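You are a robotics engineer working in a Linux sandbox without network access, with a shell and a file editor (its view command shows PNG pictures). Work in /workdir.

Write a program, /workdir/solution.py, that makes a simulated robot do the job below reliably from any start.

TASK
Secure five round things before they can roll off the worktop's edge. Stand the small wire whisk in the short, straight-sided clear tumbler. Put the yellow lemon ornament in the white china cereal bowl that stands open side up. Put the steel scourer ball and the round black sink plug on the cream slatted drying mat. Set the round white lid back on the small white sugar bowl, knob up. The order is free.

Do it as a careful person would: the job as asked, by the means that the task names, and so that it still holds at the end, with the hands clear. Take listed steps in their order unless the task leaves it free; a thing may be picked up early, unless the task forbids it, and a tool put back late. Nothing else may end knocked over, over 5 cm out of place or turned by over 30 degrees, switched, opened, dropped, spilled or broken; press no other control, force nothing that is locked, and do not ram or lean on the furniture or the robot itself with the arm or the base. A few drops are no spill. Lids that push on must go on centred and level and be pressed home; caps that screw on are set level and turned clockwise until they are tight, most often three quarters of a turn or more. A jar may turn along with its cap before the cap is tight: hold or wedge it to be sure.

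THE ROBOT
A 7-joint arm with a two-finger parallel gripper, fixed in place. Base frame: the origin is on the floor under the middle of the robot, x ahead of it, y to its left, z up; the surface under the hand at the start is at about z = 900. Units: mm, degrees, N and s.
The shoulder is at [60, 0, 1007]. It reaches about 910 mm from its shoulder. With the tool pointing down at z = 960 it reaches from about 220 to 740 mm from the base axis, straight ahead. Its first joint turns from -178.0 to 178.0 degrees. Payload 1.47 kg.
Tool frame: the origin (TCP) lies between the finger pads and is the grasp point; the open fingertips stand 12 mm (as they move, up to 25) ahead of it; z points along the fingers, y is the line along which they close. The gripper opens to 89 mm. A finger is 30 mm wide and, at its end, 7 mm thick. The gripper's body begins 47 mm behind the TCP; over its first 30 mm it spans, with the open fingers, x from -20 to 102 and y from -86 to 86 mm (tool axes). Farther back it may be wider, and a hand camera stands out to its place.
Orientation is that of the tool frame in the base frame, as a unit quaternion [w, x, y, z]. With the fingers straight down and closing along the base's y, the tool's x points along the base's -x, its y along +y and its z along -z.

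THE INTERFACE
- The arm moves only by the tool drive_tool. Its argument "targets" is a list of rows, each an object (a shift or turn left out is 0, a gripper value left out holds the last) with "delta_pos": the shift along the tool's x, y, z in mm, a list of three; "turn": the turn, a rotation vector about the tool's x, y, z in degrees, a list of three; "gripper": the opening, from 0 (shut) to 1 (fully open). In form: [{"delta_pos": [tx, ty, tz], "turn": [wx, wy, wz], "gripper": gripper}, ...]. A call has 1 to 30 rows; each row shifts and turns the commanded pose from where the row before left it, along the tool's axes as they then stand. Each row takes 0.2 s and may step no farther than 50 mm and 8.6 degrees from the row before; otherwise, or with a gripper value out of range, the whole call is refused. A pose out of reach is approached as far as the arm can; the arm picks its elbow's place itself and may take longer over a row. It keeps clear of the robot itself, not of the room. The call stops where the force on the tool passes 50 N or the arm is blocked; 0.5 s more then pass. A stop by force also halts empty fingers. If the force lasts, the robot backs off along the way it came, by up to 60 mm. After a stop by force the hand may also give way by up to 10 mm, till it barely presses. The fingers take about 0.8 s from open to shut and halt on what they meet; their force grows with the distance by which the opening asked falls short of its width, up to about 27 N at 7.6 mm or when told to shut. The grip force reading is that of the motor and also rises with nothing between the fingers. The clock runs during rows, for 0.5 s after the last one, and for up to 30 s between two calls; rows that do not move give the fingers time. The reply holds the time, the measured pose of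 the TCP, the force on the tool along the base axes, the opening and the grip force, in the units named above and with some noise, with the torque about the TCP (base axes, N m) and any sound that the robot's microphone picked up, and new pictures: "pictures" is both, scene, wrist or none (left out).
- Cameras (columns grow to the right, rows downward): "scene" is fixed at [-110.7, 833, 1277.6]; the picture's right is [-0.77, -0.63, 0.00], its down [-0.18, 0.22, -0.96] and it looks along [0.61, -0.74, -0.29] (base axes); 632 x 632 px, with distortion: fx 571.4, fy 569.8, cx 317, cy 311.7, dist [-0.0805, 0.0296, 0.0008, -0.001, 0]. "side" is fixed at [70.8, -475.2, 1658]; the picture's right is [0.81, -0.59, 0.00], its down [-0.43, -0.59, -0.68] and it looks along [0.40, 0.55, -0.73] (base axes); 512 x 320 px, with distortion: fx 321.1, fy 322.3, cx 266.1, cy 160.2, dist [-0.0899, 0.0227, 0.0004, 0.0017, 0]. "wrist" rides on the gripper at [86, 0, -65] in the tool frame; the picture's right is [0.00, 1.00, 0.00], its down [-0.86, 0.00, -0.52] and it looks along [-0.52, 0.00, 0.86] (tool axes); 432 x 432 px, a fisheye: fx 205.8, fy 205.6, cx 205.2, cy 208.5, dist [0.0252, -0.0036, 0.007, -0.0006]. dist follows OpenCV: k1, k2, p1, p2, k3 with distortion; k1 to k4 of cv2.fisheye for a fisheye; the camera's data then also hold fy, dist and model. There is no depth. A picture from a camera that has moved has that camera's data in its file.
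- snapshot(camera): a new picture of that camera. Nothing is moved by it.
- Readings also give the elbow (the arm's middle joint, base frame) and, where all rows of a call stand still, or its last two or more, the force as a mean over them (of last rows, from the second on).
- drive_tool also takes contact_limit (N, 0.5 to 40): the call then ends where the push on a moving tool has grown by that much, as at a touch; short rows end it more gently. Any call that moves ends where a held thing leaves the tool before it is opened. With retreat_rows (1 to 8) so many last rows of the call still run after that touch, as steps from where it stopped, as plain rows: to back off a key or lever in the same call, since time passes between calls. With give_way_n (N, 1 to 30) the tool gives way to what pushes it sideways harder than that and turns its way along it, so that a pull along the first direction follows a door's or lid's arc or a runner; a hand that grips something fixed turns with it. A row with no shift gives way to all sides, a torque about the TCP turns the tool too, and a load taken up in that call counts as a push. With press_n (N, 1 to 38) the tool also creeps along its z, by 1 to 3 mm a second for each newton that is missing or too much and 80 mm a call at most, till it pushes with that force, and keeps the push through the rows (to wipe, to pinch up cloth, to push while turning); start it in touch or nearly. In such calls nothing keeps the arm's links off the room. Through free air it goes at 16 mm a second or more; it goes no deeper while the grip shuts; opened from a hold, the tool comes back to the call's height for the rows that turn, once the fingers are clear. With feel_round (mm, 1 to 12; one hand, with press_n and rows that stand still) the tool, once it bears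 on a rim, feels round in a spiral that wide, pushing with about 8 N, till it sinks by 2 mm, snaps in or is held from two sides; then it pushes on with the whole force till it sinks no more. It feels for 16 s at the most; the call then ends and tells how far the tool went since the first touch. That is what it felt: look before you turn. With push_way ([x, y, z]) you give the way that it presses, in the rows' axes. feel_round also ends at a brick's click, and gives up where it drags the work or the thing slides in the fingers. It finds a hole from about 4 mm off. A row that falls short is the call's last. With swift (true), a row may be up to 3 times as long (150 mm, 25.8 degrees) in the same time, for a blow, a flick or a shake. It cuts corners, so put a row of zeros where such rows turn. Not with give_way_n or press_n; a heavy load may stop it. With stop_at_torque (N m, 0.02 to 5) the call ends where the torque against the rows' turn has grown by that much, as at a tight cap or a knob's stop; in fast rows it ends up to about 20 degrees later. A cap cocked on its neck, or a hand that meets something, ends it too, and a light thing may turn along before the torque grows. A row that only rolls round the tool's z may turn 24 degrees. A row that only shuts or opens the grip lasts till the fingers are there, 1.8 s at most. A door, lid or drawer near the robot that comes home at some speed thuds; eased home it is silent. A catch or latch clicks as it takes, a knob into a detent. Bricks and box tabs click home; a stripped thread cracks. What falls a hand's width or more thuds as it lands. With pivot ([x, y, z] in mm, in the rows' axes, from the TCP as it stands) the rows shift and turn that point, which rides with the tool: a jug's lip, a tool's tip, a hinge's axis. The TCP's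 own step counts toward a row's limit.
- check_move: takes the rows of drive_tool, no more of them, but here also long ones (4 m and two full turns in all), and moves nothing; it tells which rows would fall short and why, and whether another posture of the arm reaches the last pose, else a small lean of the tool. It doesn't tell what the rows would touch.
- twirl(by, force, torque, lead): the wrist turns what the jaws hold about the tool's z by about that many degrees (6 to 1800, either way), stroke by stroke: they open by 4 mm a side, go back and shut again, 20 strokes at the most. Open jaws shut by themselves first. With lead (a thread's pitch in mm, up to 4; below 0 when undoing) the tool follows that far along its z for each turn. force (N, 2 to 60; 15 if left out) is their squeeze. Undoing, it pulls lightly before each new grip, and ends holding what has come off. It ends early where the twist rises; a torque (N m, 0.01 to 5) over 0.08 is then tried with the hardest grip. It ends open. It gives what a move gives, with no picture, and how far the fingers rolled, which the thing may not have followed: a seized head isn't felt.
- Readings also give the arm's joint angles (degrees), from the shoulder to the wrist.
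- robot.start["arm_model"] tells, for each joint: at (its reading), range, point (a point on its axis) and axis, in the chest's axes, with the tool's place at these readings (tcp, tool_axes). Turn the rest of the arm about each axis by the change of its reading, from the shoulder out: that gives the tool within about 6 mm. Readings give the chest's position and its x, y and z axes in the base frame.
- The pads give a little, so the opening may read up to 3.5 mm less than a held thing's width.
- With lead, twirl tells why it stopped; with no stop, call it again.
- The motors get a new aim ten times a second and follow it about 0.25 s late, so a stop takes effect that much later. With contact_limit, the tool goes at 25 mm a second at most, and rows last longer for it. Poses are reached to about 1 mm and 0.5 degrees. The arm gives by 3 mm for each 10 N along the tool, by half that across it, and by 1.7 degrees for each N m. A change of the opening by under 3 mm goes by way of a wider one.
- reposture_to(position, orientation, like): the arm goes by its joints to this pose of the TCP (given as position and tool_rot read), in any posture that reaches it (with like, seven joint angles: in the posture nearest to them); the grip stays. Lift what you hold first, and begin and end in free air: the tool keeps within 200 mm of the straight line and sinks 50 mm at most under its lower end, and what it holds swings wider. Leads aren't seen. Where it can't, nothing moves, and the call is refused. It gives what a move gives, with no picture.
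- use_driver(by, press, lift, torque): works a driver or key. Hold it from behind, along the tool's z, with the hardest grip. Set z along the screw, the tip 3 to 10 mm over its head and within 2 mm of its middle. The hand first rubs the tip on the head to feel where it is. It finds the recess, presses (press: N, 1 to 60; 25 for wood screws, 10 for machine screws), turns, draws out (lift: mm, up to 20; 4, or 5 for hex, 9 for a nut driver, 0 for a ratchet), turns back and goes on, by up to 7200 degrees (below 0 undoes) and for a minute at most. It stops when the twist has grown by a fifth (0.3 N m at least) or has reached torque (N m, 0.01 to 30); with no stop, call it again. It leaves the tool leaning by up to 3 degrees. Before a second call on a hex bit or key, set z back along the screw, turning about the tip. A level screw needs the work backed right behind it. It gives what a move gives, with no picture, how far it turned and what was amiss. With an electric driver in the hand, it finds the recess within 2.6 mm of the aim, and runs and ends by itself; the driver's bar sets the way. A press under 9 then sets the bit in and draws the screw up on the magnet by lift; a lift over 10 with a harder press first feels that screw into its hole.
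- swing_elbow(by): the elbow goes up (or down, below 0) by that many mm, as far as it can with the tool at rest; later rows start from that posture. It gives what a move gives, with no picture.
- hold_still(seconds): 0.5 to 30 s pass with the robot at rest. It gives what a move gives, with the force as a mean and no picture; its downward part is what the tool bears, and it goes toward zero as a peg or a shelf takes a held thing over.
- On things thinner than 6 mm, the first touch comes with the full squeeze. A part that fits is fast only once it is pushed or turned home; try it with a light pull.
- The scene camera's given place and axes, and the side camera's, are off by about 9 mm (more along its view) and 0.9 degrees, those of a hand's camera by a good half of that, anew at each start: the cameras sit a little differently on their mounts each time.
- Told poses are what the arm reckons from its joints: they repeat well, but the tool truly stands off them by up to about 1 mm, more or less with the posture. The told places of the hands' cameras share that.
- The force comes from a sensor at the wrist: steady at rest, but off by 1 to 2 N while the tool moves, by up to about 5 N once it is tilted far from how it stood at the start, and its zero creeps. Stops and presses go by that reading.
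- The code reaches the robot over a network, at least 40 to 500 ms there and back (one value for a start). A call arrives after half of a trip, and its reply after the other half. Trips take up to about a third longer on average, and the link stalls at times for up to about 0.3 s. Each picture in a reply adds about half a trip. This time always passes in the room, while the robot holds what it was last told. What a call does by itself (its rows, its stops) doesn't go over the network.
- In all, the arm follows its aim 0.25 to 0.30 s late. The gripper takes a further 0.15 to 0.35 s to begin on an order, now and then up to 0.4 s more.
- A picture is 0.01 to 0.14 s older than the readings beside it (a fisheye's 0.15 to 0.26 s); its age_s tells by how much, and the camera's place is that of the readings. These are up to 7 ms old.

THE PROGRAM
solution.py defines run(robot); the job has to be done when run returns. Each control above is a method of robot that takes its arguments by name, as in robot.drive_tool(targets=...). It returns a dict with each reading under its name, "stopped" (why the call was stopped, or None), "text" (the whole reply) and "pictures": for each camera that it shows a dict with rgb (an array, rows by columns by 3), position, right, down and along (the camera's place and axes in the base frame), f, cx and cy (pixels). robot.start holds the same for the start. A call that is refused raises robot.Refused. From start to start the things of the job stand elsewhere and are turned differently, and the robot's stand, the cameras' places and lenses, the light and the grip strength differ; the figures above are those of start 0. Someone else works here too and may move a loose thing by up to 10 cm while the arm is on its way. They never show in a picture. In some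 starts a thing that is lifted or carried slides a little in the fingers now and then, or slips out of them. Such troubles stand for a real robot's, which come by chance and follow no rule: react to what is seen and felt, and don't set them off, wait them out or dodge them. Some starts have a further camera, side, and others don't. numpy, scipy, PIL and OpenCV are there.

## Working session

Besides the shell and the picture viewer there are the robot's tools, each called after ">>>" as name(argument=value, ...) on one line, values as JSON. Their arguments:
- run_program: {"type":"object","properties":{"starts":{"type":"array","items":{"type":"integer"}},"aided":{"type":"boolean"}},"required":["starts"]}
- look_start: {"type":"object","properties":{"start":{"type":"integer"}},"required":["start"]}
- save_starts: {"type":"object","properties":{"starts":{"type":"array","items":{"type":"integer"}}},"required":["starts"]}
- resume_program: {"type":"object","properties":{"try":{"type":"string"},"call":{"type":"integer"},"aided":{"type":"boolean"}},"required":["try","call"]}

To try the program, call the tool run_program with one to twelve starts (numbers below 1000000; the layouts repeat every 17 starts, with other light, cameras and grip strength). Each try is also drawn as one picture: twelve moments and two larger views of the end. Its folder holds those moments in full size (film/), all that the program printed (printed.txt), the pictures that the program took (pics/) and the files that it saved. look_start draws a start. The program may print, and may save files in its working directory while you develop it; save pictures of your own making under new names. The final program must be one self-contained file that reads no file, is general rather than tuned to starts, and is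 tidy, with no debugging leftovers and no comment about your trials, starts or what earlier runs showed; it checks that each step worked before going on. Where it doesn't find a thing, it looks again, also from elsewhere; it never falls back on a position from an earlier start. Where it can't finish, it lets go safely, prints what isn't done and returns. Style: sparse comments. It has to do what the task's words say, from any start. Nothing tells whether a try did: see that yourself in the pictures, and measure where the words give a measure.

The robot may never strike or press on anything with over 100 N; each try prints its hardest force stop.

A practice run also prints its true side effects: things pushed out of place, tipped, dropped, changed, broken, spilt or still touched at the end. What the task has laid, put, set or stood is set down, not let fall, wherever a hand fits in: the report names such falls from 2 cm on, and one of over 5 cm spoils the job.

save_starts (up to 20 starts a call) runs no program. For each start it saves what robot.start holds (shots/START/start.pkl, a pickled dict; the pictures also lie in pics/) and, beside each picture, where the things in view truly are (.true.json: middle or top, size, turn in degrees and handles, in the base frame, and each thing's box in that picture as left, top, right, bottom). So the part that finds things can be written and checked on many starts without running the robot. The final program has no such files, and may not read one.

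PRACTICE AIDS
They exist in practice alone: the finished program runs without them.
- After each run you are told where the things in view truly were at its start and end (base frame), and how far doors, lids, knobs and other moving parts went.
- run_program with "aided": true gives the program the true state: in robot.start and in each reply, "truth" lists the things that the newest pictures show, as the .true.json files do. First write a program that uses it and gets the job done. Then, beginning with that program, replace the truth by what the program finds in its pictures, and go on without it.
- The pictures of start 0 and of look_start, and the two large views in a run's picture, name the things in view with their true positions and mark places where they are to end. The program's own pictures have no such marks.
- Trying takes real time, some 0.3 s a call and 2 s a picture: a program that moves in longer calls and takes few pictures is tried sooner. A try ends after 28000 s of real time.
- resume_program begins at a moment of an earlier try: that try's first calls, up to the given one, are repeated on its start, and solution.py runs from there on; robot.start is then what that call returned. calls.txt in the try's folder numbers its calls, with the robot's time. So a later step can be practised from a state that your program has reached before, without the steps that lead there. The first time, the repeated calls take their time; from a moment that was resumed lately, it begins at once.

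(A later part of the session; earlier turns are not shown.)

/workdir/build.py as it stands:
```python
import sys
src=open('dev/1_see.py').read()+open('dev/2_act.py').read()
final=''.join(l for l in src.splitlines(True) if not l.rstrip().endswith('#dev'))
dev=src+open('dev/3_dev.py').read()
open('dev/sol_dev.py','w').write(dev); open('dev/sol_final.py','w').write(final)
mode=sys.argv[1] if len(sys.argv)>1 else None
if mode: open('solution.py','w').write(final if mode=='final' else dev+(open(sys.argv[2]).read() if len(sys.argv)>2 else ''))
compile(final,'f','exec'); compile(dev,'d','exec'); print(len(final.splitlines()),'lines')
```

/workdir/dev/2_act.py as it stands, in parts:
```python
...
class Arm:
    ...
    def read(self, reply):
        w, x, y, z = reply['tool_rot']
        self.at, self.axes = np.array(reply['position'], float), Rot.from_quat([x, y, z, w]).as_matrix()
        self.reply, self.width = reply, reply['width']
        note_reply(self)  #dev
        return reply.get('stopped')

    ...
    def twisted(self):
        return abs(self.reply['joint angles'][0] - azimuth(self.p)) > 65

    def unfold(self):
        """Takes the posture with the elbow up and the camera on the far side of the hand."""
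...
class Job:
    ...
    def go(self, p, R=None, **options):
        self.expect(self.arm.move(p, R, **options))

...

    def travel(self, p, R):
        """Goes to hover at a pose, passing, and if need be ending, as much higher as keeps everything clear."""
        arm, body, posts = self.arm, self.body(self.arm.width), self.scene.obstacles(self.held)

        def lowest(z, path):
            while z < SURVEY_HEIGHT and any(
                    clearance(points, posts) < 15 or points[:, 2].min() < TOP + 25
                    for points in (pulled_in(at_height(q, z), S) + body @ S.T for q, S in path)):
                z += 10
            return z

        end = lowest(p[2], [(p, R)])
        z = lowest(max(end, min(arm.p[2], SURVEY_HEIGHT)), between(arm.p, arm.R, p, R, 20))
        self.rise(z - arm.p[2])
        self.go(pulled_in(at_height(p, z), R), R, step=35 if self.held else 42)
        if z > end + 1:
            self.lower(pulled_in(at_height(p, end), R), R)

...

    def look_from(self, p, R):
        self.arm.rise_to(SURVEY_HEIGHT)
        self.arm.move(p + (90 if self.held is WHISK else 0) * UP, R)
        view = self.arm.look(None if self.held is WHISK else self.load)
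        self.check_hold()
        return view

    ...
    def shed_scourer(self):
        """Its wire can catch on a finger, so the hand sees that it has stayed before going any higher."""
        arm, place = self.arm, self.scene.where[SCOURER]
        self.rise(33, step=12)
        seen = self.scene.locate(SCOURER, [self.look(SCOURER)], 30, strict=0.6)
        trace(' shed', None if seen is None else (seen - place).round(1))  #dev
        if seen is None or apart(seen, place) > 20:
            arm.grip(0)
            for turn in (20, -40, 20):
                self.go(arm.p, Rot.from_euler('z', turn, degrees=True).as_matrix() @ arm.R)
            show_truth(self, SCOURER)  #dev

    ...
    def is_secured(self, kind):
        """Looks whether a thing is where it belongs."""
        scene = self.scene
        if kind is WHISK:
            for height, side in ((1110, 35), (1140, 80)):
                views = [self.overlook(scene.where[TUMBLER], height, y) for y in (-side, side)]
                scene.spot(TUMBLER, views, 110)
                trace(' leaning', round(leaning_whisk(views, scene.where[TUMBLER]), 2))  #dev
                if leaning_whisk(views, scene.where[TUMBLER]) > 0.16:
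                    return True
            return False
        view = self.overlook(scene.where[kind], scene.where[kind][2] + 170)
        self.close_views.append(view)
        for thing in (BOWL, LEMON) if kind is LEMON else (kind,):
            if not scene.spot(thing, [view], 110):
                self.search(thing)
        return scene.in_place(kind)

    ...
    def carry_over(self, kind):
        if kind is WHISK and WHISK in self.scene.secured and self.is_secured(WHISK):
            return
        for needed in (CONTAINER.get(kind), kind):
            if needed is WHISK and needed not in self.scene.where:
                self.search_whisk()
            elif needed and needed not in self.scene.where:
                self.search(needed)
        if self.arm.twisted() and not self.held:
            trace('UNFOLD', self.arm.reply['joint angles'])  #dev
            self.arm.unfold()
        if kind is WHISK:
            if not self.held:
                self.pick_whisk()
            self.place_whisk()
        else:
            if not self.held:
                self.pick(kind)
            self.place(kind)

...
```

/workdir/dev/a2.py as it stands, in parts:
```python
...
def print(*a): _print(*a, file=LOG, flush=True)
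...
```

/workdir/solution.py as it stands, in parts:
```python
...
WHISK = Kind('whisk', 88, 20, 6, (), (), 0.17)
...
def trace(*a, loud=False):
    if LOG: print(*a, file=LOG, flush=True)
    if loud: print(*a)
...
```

>>> run_program(starts=[78,77,55,79], aided=true)

```text
start 78: the program ran to its end; ended at 529 s after 159 calls; force stops 0; side effects: mini whisk on the floor; mini whisk was dropped, not set down; picture: runs/024_start78/film.png
truly, at the start (base frame, mm): mini whisk middle [191.0, 555.0, 908.0], turned -42.0 degrees; tumbler middle [374.0, 432.0, 946.0], turned -37.0 degrees; lemon ornament middle [338.0, 533.0, 923.0], turned -132.0 degrees; dirty bowl top [653.0, 502.0, 908.0], turned -22.0 degrees; steel scourer middle [279.0, 282.0, 917.0], turned 62.0 degrees; drying mat top [169.0, 735.0, 914.0], turned -45.0 degrees; sink plug middle [521.0, 63.0, 916.0], turned 106.0 degrees; sugar bowl lid middle [589.0, 188.0, 918.0], turned 44.0 degrees; sugar bowl middle [487.0, 326.0, 932.0], turned -124.0 degrees
truly, at the end (base frame, mm): mini whisk middle [-743.0, 663.0, 7.0], turned 83.0 degrees; tumbler middle [374.0, 432.0, 946.0], turned -37.0 degrees; lemon ornament middle [338.0, 533.0, 923.0], turned -132.0 degrees; dirty bowl top [653.0, 502.0, 908.0], turned -22.0 degrees; steel scourer middle [279.0, 282.0, 917.0], turned 62.0 degrees; drying mat top [169.0, 735.0, 914.0], turned -45.0 degrees; sink plug middle [521.0, 63.0, 916.0], turned 106.0 degrees; sugar bowl lid middle [589.0, 188.0, 918.0], turned 44.0 degrees; sugar bowl middle [487.0, 326.0, 932.0], turned -124.0 degrees; tulip glass middle [87.0, 767.0, 980.0], turned -45.0 degrees; mat slat middle [41.0, 640.0, 907.0], turned to 1.6 degrees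 (shut 0.0, open 178.0); mat slat middle [79.0, 679.0, 907.0], turned to 1.6 degrees (shut 0.0, open 178.0); mat slat middle [118.0, 718.0, 908.0], turned to 0.1 degrees (shut 0.0, open 178.0); stone drying mat middle [157.0, 757.0, 908.0], turned -45.0 degrees; mat slat middle [196.0, 796.0, 908.0], turned to -0.1 degrees (shut 0.0, open 178.0); shot glass middle [162.0, 893.0, 945.0], turned -45.0 degrees
truly, parts that move: mat slat turns from 0 (shut) to 178 (open) degrees: 1.6 at the start, 1.6 to 1.6 on the way, 1.6 at the end; mat slat turns from 0 (shut) to 178 (open) degrees: 1.6 at the start, 1.6 to 1.6 on the way, 1.6 at the end; mat slat turns from 0 (shut) to 178 (open) degrees: 0.1 at the start, 0.1 to 0.1 on the way, 0.1 at the end; pull spout slides from 0 (shut) to 5 (open) mm: -0 at the start, -0 to -0 on the way, -0 at the end; mat slat turns from 0 (shut) to 178 (open) degrees: -0.1 at the start, -0.1 to -0.1 on the way, -0.1 at the end; spray bottle trigger turns from 0 (shut) to 20 (open) degrees: -0 at the start, -0 to -0 on the way, -0 at the end
SETBACK the whisk slipped out
SETBACK the fingers missed the whisk
Not done: the whisk is not secured, as the whisk was not found.

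start 77: the program ran to its end; ended at 717 s after 233 calls; force stops 0; side effects: mini whisk was dropped, not set down; picture: runs/024_start77/film.png
truly, at the start (base frame, mm): mini whisk middle [477.0, 157.0, 908.0], turned -87.0 degrees; tumbler middle [800.0, -110.0, 946.0], turned -19.0 degrees; lemon ornament middle [476.0, -39.0, 923.0], turned -152.0 degrees; dirty bowl top [652.0, -166.0, 908.0], turned -172.0 degrees; steel scourer middle [333.0, -103.0, 917.0], turned 85.0 degrees; drying mat top [590.0, 300.0, 914.0], turned -90.0 degrees; sink plug middle [370.0, -200.0, 916.0], turned -90.0 degrees; sugar bowl lid middle [511.0, -248.0, 918.0], turned 84.0 degrees; sugar bowl middle [421.0, -438.0, 932.0], turned 145.0 degrees; bottle cap middle [780.0, 26.0, 1096.0], turned -90.0 degrees; cereal bowl middle [652.0, -166.0, 934.0], turned -172.0 degrees
truly, at the end (base frame, mm): mini whisk middle [662.0, 84.0, 910.0], turned 53.0 degrees; tumbler middle [800.0, -110.0, 946.0], turned -19.0 degrees; lemon ornament middle [476.0, -39.0, 923.0], turned -152.0 degrees; dirty bowl top [652.0, -166.0, 908.0], turned -172.0 degrees; steel scourer middle [333.0, -103.0, 917.0], turned 85.0 degrees; drying mat top [590.0, 300.0, 914.0], turned -90.0 degrees; sink plug middle [370.0, -200.0, 916.0], turned -90.0 degrees; sugar bowl lid middle [511.0, -248.0, 918.0], turned 84.0 degrees; sugar bowl middle [421.0, -438.0, 932.0], turned 145.0 degrees; tulip glass middle [554.0, 381.0, 980.0], turned -90.0 degrees; mat slat middle [432.0, 324.0, 907.0], turned to 1.6 degrees (shut 0.0, open 178.0); mat slat middle [487.0, 324.0, 907.0], turned to 1.6 degrees (shut 0.0, open 178.0); terry cloth middle [402.0, 759.0, 911.0], its own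 corners [[423.0, 885.0, 886.0], [387.0, 760.0, 904.0], [380.0, 641.0, 904.0], [349.0, 778.0, 910.0]], 44% lying open; mat slat middle [542.0, 324.0, 908.0], turned to 0.0 degrees (shut 0.0, open 178.0); stone drying mat middle [596.0, 324.0, 908.0], turned -90.0 degrees; shot glass middle [696.0, 417.0, 945.0], turned -90.0 degrees
truly, parts that move: mat slat turns from 0 (shut) to 178 (open) degrees: 1.6 at the start, 1.6 to 1.6 on the way, 1.6 at the end; mat slat turns from 0 (shut) to 178 (open) degrees: 1.6 at the start, 1.6 to 1.8 on the way, 1.6 at the end; mat slat turns from 0 (shut) to 178 (open) degrees: 0.1 at the start, 0 to 0.4 on the way, 0 at the end; mat slat turns from 0 (shut) to 178 (open) degrees: -0.1 at the start, -0.2 to -0 on the way, -0 at the end; pull spout slides from 0 (shut) to 5 (open) mm: -0 at the start, -0 to -0 on the way, -0 at the end; mat slat turns from 0 (shut) to 178 (open) degrees: -0.1 at the start, -0.1 to 0.1 on the way, 0 at the end; mat slat turns from 0 (shut) to 178 (open) degrees: -0 at the start, -0.1 to -0 on the way, -0 at the end; spray bottle trigger turns from 0 (shut) to 20 (open) degrees: -0 at the start, -0 to -0 on the way, -0 at the end
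SETBACK the whisk slipped out
SETBACK the whisk slipped out
SETBACK the fingers did not get down beside the whisk
SETBACK the fingers did not get down beside the whisk
SETBACK the fingers missed the whisk
SETBACK the fingers missed the whisk
Not done: the whisk is not secured, as the whisk was not found.

start 55: the program ran to its end; ended at 322 s after 127 calls; force stops 0; side effects: mini whisk was dropped, not set down; picture: runs/024_start55/film.png
truly, at the start (base frame, mm): mini whisk middle [261.0, 555.0, 908.0], turned -42.0 degrees; tumbler middle [457.0, 592.0, 946.0], turned -142.0 degrees; lemon ornament middle [306.0, 417.0, 923.0], turned 135.0 degrees; dirty bowl top [668.0, 472.0, 908.0], turned -173.0 degrees; steel scourer middle [363.0, 297.0, 917.0], turned -36.0 degrees; drying mat top [240.0, 735.0, 914.0], turned -45.0 degrees; sink plug middle [523.0, 137.0, 916.0], turned -24.0 degrees; sugar bowl lid middle [736.0, 62.0, 918.0], turned 133.0 degrees; sugar bowl middle [519.0, 341.0, 932.0], turned 124.0 degrees
truly, at the end (base frame, mm): mini whisk middle [353.0, 615.0, 912.0], turned -69.0 degrees; tumbler middle [457.0, 592.0, 946.0], turned -142.0 degrees; lemon ornament middle [306.0, 417.0, 923.0], turned 135.0 degrees; dirty bowl top [668.0, 472.0, 908.0], turned -173.0 degrees; steel scourer middle [363.0, 297.0, 917.0], turned -36.0 degrees; drying mat top [240.0, 735.0, 914.0], turned -45.0 degrees; sink plug middle [523.0, 137.0, 916.0], turned -24.0 degrees; sugar bowl lid middle [736.0, 62.0, 918.0], turned 133.0 degrees; sugar bowl middle [519.0, 341.0, 932.0], turned 124.0 degrees; bottle cap middle [568.0, 676.0, 1096.0], turned -45.0 degrees; drink bottle middle [568.0, 676.0, 1002.0], turned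 -45.0 degrees; chopping board middle [390.0, 765.0, 977.0], turned -45.0 degrees; cereal bowl middle [668.0, 472.0, 934.0], turned -173.0 degrees; bowl middle [355.0, 799.0, 949.0], turned -45.0 degrees; mat slat middle [189.0, 718.0, 908.0], turned to 0.1 degrees (shut 0.0, open 178.0); tulip glass middle [157.0, 767.0, 980.0], turned -45.0 degrees
truly, parts that move: mat slat turns from 0 (shut) to 178 (open) degrees: 1.6 at the start, 0.1 to 1.6 on the way, 0.1 at the end; mat slat turns from 0 (shut) to 178 (open) degrees: 1.6 at the start, 1.6 to 1.6 on the way, 1.6 at the end; mat slat turns from 0 (shut) to 178 (open) degrees: 1.6 at the start, 1.6 to 1.6 on the way, 1.6 at the end; mat slat turns from 0 (shut) to 178 (open) degrees: 0.1 at the start, 0.1 to 0.1 on the way, 0.1 at the end; pull spout slides from 0 (shut) to 5 (open) mm: -0 at the start, -0 to -0 on the way, -0 at the end; mat slat turns from 0 (shut) to 178 (open) degrees: -0.1 at the start, -0.1 to -0.1 on the way, -0.1 at the end
SETBACK the whisk slipped out
SETBACK the hand was stopped on its way
SETBACK the hand was stopped on its way
SETBACK the hand was stopped on its way
SETBACK the hand was stopped on its way
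SETBACK the hand was stopped on its way
SETBACK the hand was stopped on its way
SETBACK the hand was stopped on its way
Not done: the whisk is not secured, as the hand was stopped on its way.

start 79: the program ran to its end; ended at 135 s after 50 calls; force stops 0; side effects: none; picture: runs/024_start79/film.png
truly, at the start (base frame, mm): mini whisk middle [261.0, 484.0, 908.0], turned -42.0 degrees; tumbler middle [477.0, 513.0, 946.0], turned -163.0 degrees; lemon ornament middle [322.0, 246.0, 923.0], turned -114.0 degrees; dirty bowl top [621.0, 405.0, 908.0], turned -104.0 degrees; steel scourer middle [456.0, 315.0, 917.0], turned 81.0 degrees; drying mat top [240.0, 665.0, 914.0], turned -45.0 degrees; sink plug middle [427.0, 106.0, 916.0], turned 177.0 degrees; sugar bowl lid middle [655.0, 14.0, 918.0], turned 129.0 degrees; sugar bowl middle [603.0, 176.0, 932.0], turned -154.0 degrees
truly, at the end (base frame, mm): mini whisk middle [453.0, 519.0, 983.0], turned 151.0 degrees; tumbler middle [477.0, 513.0, 946.0], turned -163.0 degrees; lemon ornament middle [322.0, 246.0, 923.0], turned -114.0 degrees; dirty bowl top [621.0, 405.0, 908.0], turned -104.0 degrees; steel scourer middle [456.0, 315.0, 917.0], turned 81.0 degrees; drying mat top [240.0, 665.0, 914.0], turned -45.0 degrees; sink plug middle [427.0, 106.0, 916.0], turned 177.0 degrees; sugar bowl lid middle [655.0, 14.0, 918.0], turned 129.0 degrees; sugar bowl middle [603.0, 176.0, 932.0], turned -154.0 degrees; bottle cap middle [568.0, 606.0, 1096.0], turned -45.0 degrees; drink bottle middle [568.0, 606.0, 1002.0], turned -45.0 degrees; chopping board middle [390.0, 695.0, 977.0], turned -45.0 degrees; cereal bowl middle [621.0, 405.0, 934.0], turned -104.0 degrees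; bowl middle [355.0, 728.0, 949.0], turned -45.0 degrees; tulip glass middle [157.0, 697.0, 980.0], turned -45.0 degrees; stone drying mat middle [228.0, 686.0, 908.0], turned -45.0 degrees
truly, parts that move: mat slat turns from 0 (shut) to 178 (open) degrees: 1.6 at the start, 1.6 to 1.6 on the way, 1.6 at the end; mat slat turns from 0 (shut) to 178 (open) degrees: 1.6 at the start, 1.6 to 1.6 on the way, 1.6 at the end; mat slat turns from 0 (shut) to 178 (open) degrees: 0.1 at the start, 0.1 to 0.1 on the way, 0.1 at the end; mat slat turns from 0 (shut) to 178 (open) degrees: -0.1 at the start, -0.1 to -0.1 on the way, -0.1 at the end; pull spout slides from 0 (shut) to 5 (open) mm: -0 at the start, -0 to -0 on the way, -0 at the end; mat slat turns from 0 (shut) to 178 (open) degrees: 0.1 at the start, -0.1 to 0.1 on the way, 0.1 at the end; start button slides from 0 (shut) to 2 (open) mm: -0 at the start, -0 to -0 on the way, -0 at the end; power button slides from 0 (shut) to 2 (open) mm: -0 at the start, -0 to -0 on the way, -0 at the end
SETBACK the whisk slipped out
```

```bash
cd /workdir && for f in runs/0{08,09,10,11,15,16,22}_*/log.txt; do if grep -q "slipped out" $f && ! grep -q DROPPED $f; then echo "$f: $(grep 'slipped out' $f | cut -c13- | tr '\n' ';')"; fi; done; ls -d runs/0{08,09,10,11,15,16,22}_* | wc -l; grep -A14 "SETBACK the whisk slipped" runs/024_start55/log.txt | cut -c1-220 | head -5;  grep -B3 -m2 "SETBACK the hand" runs/024_start55/log.txt | cut -c1-250; grep -A16 "stand roll" runs/022_start62/log.txt | cut -c1-60 | head -12
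```

```text
runs/009_start18/log.txt: lid slipped out;
runs/009_start21/log.txt: lid slipped out;
runs/009_start22/log.txt: scourer slipped out;
runs/011_start29/log.txt: lid slipped out;
runs/016_start60/log.txt: lemon slipped out;lid slipped out;
44
SETBACK the whisk slipped out
 grip 26 26.0 0.0 
 go 227.9 [ 392.1  584.3 1180. ] err [ 0.1  0.2 -0.4] 0.1 F [0.0, -0.7, 0.1] w 26.0 0.0 J [105, 25, -63, 76, 35, 58, 102] 
 grip 89 88.4 0.0 
== whisk 229.5
 shot 44 search_whisk
  candidates True [(0.1, 'off [43.  18.6]'), (0.05, 'off [-261.1  280.2]'), (0.03, 'off [-56.  -46.5]'), (0.02, 'off [-321.9  185.4]')]
 go 311.0 [ 362.2  570.  1180. ] err [ 39.8 -65.7   0.5] 11.5 F [-0.2, 0.0, 0.0] w 88.4 0.2 J [175, -32, -90, 77, -42, 77, 22] 
SETBACK the hand was stopped on its way
 grip 89 88.4 0.2 
== whisk 311.8
 go 312.6 [ 446.8  516.8 1180. ] err [-44.8 -12.5   0.5] 9.7 F [-0.1, 0.0, 0.1] w 88.4 0.0 J [175, -32, -90, 77, -42, 77, 22] 
SETBACK the hand was stopped on its way
 stand roll -136
 go 290.7 [ 234.2  455.8 1143.7] err [-0.3 -0.1 -0.8] 0.0 F 
 go 295.6 [ 473.7  531.6 1143.7] err [-1.  -0.3  1.5] 0.4 F 
 shot 28 place_whisk
  spot tumbler [476.3 513.5 900. ] off [-0.7  0.5]
 go 297.8 [ 474.4  531.2 1133.7] err [-0.  -0.6 -0.1] 0.3 F 
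 go 301.9 [ 474.4  531.2 1049.7] err [-0.5 -0.2  0.8] 0.2 F 
 go 304.3 [ 474.4  531.2 1019.7] err [-0.2 -0.  17.3] 0.1 F 
 rest 3.3
  true [474.0, 535.0, 990.0] 61 [909.0, 1072.0]
 grip 30 30.0 0.2 
 go 307.3 [ 478.   492.9 1083. ] err [-0.6 -0.3  0.6] 0.1 F 
```

```bash
cd /workdir && python - <<'E'
p='dev/2_act.py'; s=open(p).read()
s=s.replace("""        if self.arm.twisted() and not self.held:
            trace('UNFOLD', self.arm.reply['joint angles'])  #dev
            self.arm.unfold()
        if kind is WHISK:""","""        if kind is WHISK:""")
s=s.replace("""    def travel(self, p, R):
        \"\"\"Goes to hover at a pose, passing, and if need be ending, as much higher as keeps everything clear.\"\"\"
""","""    def untwist(self):
        if self.arm.twisted() and not self.held:
            trace('UNFOLD', self.arm.reply['joint angles'])  #dev
            self.arm.unfold()

    def travel(self, p, R):
        \"\"\"Goes to hover at a pose, passing, and if need be ending, as much higher as keeps everything clear.\"\"\"
        self.untwist()
""")
s=s.replace("""    def look_from(self, p, R):
""","""    def look_from(self, p, R):
        self.untwist()
""")
s=s.replace("""            for turn in (20, -40, 20):
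                self.go(arm.p, Rot.from_euler('z', turn, degrees=True).as_matrix() @ arm.R)
""","""            for turn in (15, -30, 15):
                self.go(arm.p, Rot.from_euler('z', turn, degrees=True).as_matrix() @ arm.R)
""")
open(p,'w').write(s)
E
python build.py final; python - <<'E'
import re,glob,numpy as np
# how twisted the arm gets in normal runs
for f in sorted(glob.glob('runs/022*/log.txt')+glob.glob('runs/016*/log.txt')):
    m=[]
    for l in open(f):
        g=re.match(r' go [\d.]+ \[([^\]]*)\].* J \[(-?\d+)',l)
        if g:
            p=np.array(g[1].split(),float); m.append(abs(int(g[2])-np.degrees(np.arctan2(p[1],p[0]-60))))
    print(int(max(m)),end=' ')
E
awk 'length>120{print FILENAME": "FNR}' solution.py; python -m pyflakes solution.py 2>&1 | head; grep -n "#" solution.py | grep -v "# ---" | cut -c1-140; python - <<'E'
import ast,re
src=open('/workdir/solution.py').read(); t=ast.parse(src)
names=[n.name for n in ast.walk(t) if isinstance(n,(ast.FunctionDef,ast.ClassDef))]+[x.id for n in t.body if isinstance(n,ast.Assign) for x in ast.walk(n.targets[0]) if isinstance(x,ast.Name)]
print([n for n in names if len(re.findall(r'\b'+n+r'\b',src))<2])
E
```

```text
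1288 lines
35 62 38 122 52 57 33 63 48 45 69 53 49 41 60 36 25 60 
python3.13: No module named pyflakes
19:# level: height of the outline; edges: (radius, 1 if brighter outside); face: a ring of surface within the outline;
20:# sure: the least score that counts as a find
34:# the point `height` over the thing's foot goes `depth` behind the fingertips; openings before, asked for and held
39:# (place along the whisk, half width), from the handle to the balloon
42:# (heading off the worktop's depth, distance from the shoulder, lean)
483:    # a bare slat is even along its length; a glass on it is not
790:        # the held thing; its foot (the whisk's middle) and outline in the tool frame; how and where it was gripped
988:            # down here the hand shades the thing: a faint match will do, and two looks from above outvote none
[]
```

```bash
cd /workdir && sed -i "s/- azimuth(self.p)) > 65/- azimuth(self.p)) > 75/" dev/2_act.py && python build.py final && grep -n -i -E "trace|truth|dev\b|pickle|open\(" solution.py; sed -n '/def details/,/def obstacles/p;/def shed_scourer/,/def lid_is_home/p;/def carry_over/,$p' solution.py; cp solution.py final_v1.py
```

```text
1288 lines
    def details(self, views, centre, reach, res):
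        """A grid around a place, and the fine detail on it in these views and in the overview."""
        points = square(centre, reach + 170, res, TOP + WHISK.level, self.yaw)
        points = points + MAT_HEIGHT * self.on_mat(points)[..., None] * UP
        now = detail_map(views, points)
        for kind in {SCOURER, PLUG} & set(self.where):
            now[apart(points, self.where[kind]) < kind.radius + 4] = np.median(now[now > 0])
        return points, now, detail_map(self.overview, points)

    def whisk_places(self, views, only_new=False):
        """The likeliest places of the whisk on the whole worktop."""
        centre = (self.edge + 250) * heading(self.yaw)
        points, now, before = self.details(views, centre, 760, self.RES)
        detail = np.maximum(now - before, 0) if only_new else without_long_lines(now, before, self.RES)
        weight = 1 - 0.6 * ramp(points @ heading(self.yaw) - self.edge, 320, 420)
        found = whisk_candidates(detail, points, weight * self.workable(points) * (apart(points, centre) < 760))
        return [place for place, _, score in found if score > 0.03]

    def spot_whisk(self, view, near):
        points, now, before = self.details([view], near, 130, 1.5)
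        new = np.maximum(now - np.maximum(before - np.median(before[before > 0]), 0), 0)
        weight = np.select([apart(points, near) < 30, apart(points, near) < 130], [1.0, 0.75]) * self.workable(points)
        found = [candidate for detail in (without_long_lines(now, before, 1.5), new)
                 for candidate in whisk_candidates(detail, points, weight) if candidate[2] > 0.7 * WHISK.sure]
        found.sort(key=lambda candidate: -candidate[2])
        for place, way in [(place, yaw + flip) for place, yaw, _ in found for flip in (0, 180)]:
            centre, yaw, fit = align_whisk(view, self.settle(place, WHISK) + WHISK.level * UP, way)
            if fit > WHISK.sure and looks_like_whisk(view, centre, yaw):
                self.where[WHISK], self.whisk_yaw = centre - WHISK.level * UP, yaw
                self.secured.discard(WHISK)
                return True
        return False

    def obstacles(self, *but):
    def shed_scourer(self):
        """Its wire can catch on a finger, so the hand sees that it has stayed before going any higher."""
        arm, place = self.arm, self.scene.where[SCOURER]
        self.rise(33, step=12)
        seen = self.scene.locate(SCOURER, [self.look(SCOURER)], 30, strict=0.6)
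        if seen is None or apart(seen, place) > 20:
            arm.grip(0)
            for turn in (15, -30, 15):
                self.go(arm.p, Rot.from_euler('z', turn, degrees=True).as_matrix() @ arm.R)

    def lid_is_home(self):
    def carry_over(self, kind):
        if kind is WHISK and WHISK in self.scene.secured and self.is_secured(WHISK):
            return
        for needed in (CONTAINER.get(kind), kind):
            if needed is WHISK and needed not in self.scene.where:
                self.search_whisk()
            elif needed and needed not in self.scene.where:
                self.search(needed)
        if kind is WHISK:
            if not self.held:
                self.pick_whisk()
            self.place_whisk()
        else:
            if not self.held:
                self.pick(kind)
            self.place(kind)

    def secure(self, kind, placed=False):
        """Brings one thing to its place, unless it is seen there; returns why not, if it fails."""
        scene, self.shunned = self.scene, []
        why = 'no free spot on the mat was found'
        for attempt in range(8 if scene.spots or kind in CONTAINER else 0):
            try:
                if not placed or kind not in scene.where:
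                    self.carry_over(kind)
                    placed = True
                placed = self.is_secured(kind)
                if placed:
                    scene.secured.add(kind)
                    return None
                raise Setback('the %s did not stay in its place' % kind.name)
            except Setback as setback:
                why = str(setback)
                self.recover()
                if self.held and attempt % 2:
                    self.put_back()
                elif not self.held and attempt % 3 == 2:
                    scene.where.pop(kind, None)
            except Missing as missing:
                why = str(missing)
                break
        if self.held:
            self.put_back()
        return why

    def run(self):
        """Returns what is left undone, with the reasons."""
        self.survey()
        scene, things = self.scene, (SCOURER, PLUG, LEMON, LID, WHISK)
        undone = {kind: self.secure(kind) for kind in things}
        views = self.sweep(scene.yaw, SWEEP[1::2])
        for kind in things[:-1]:
            if not undone[kind] and not (scene.spot(kind, views, 110) and scene.in_place(kind)):
                undone[kind] = self.secure(kind, placed=True)
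        return {kind: why for kind, why in undone.items() if why}


def run(robot):
    job = Job(robot)
    try:
        for kind, why in job.run().items():
            print('Not done: the %s is not secured, as %s.' % (kind.name, why))
    except (Setback, Missing, robot.Refused) as trouble:
        print('Not finished: %s.' % trouble)
        if job.held:
            job.put_back()
    job.arm.rise_to(SURVEY_HEIGHT)
```

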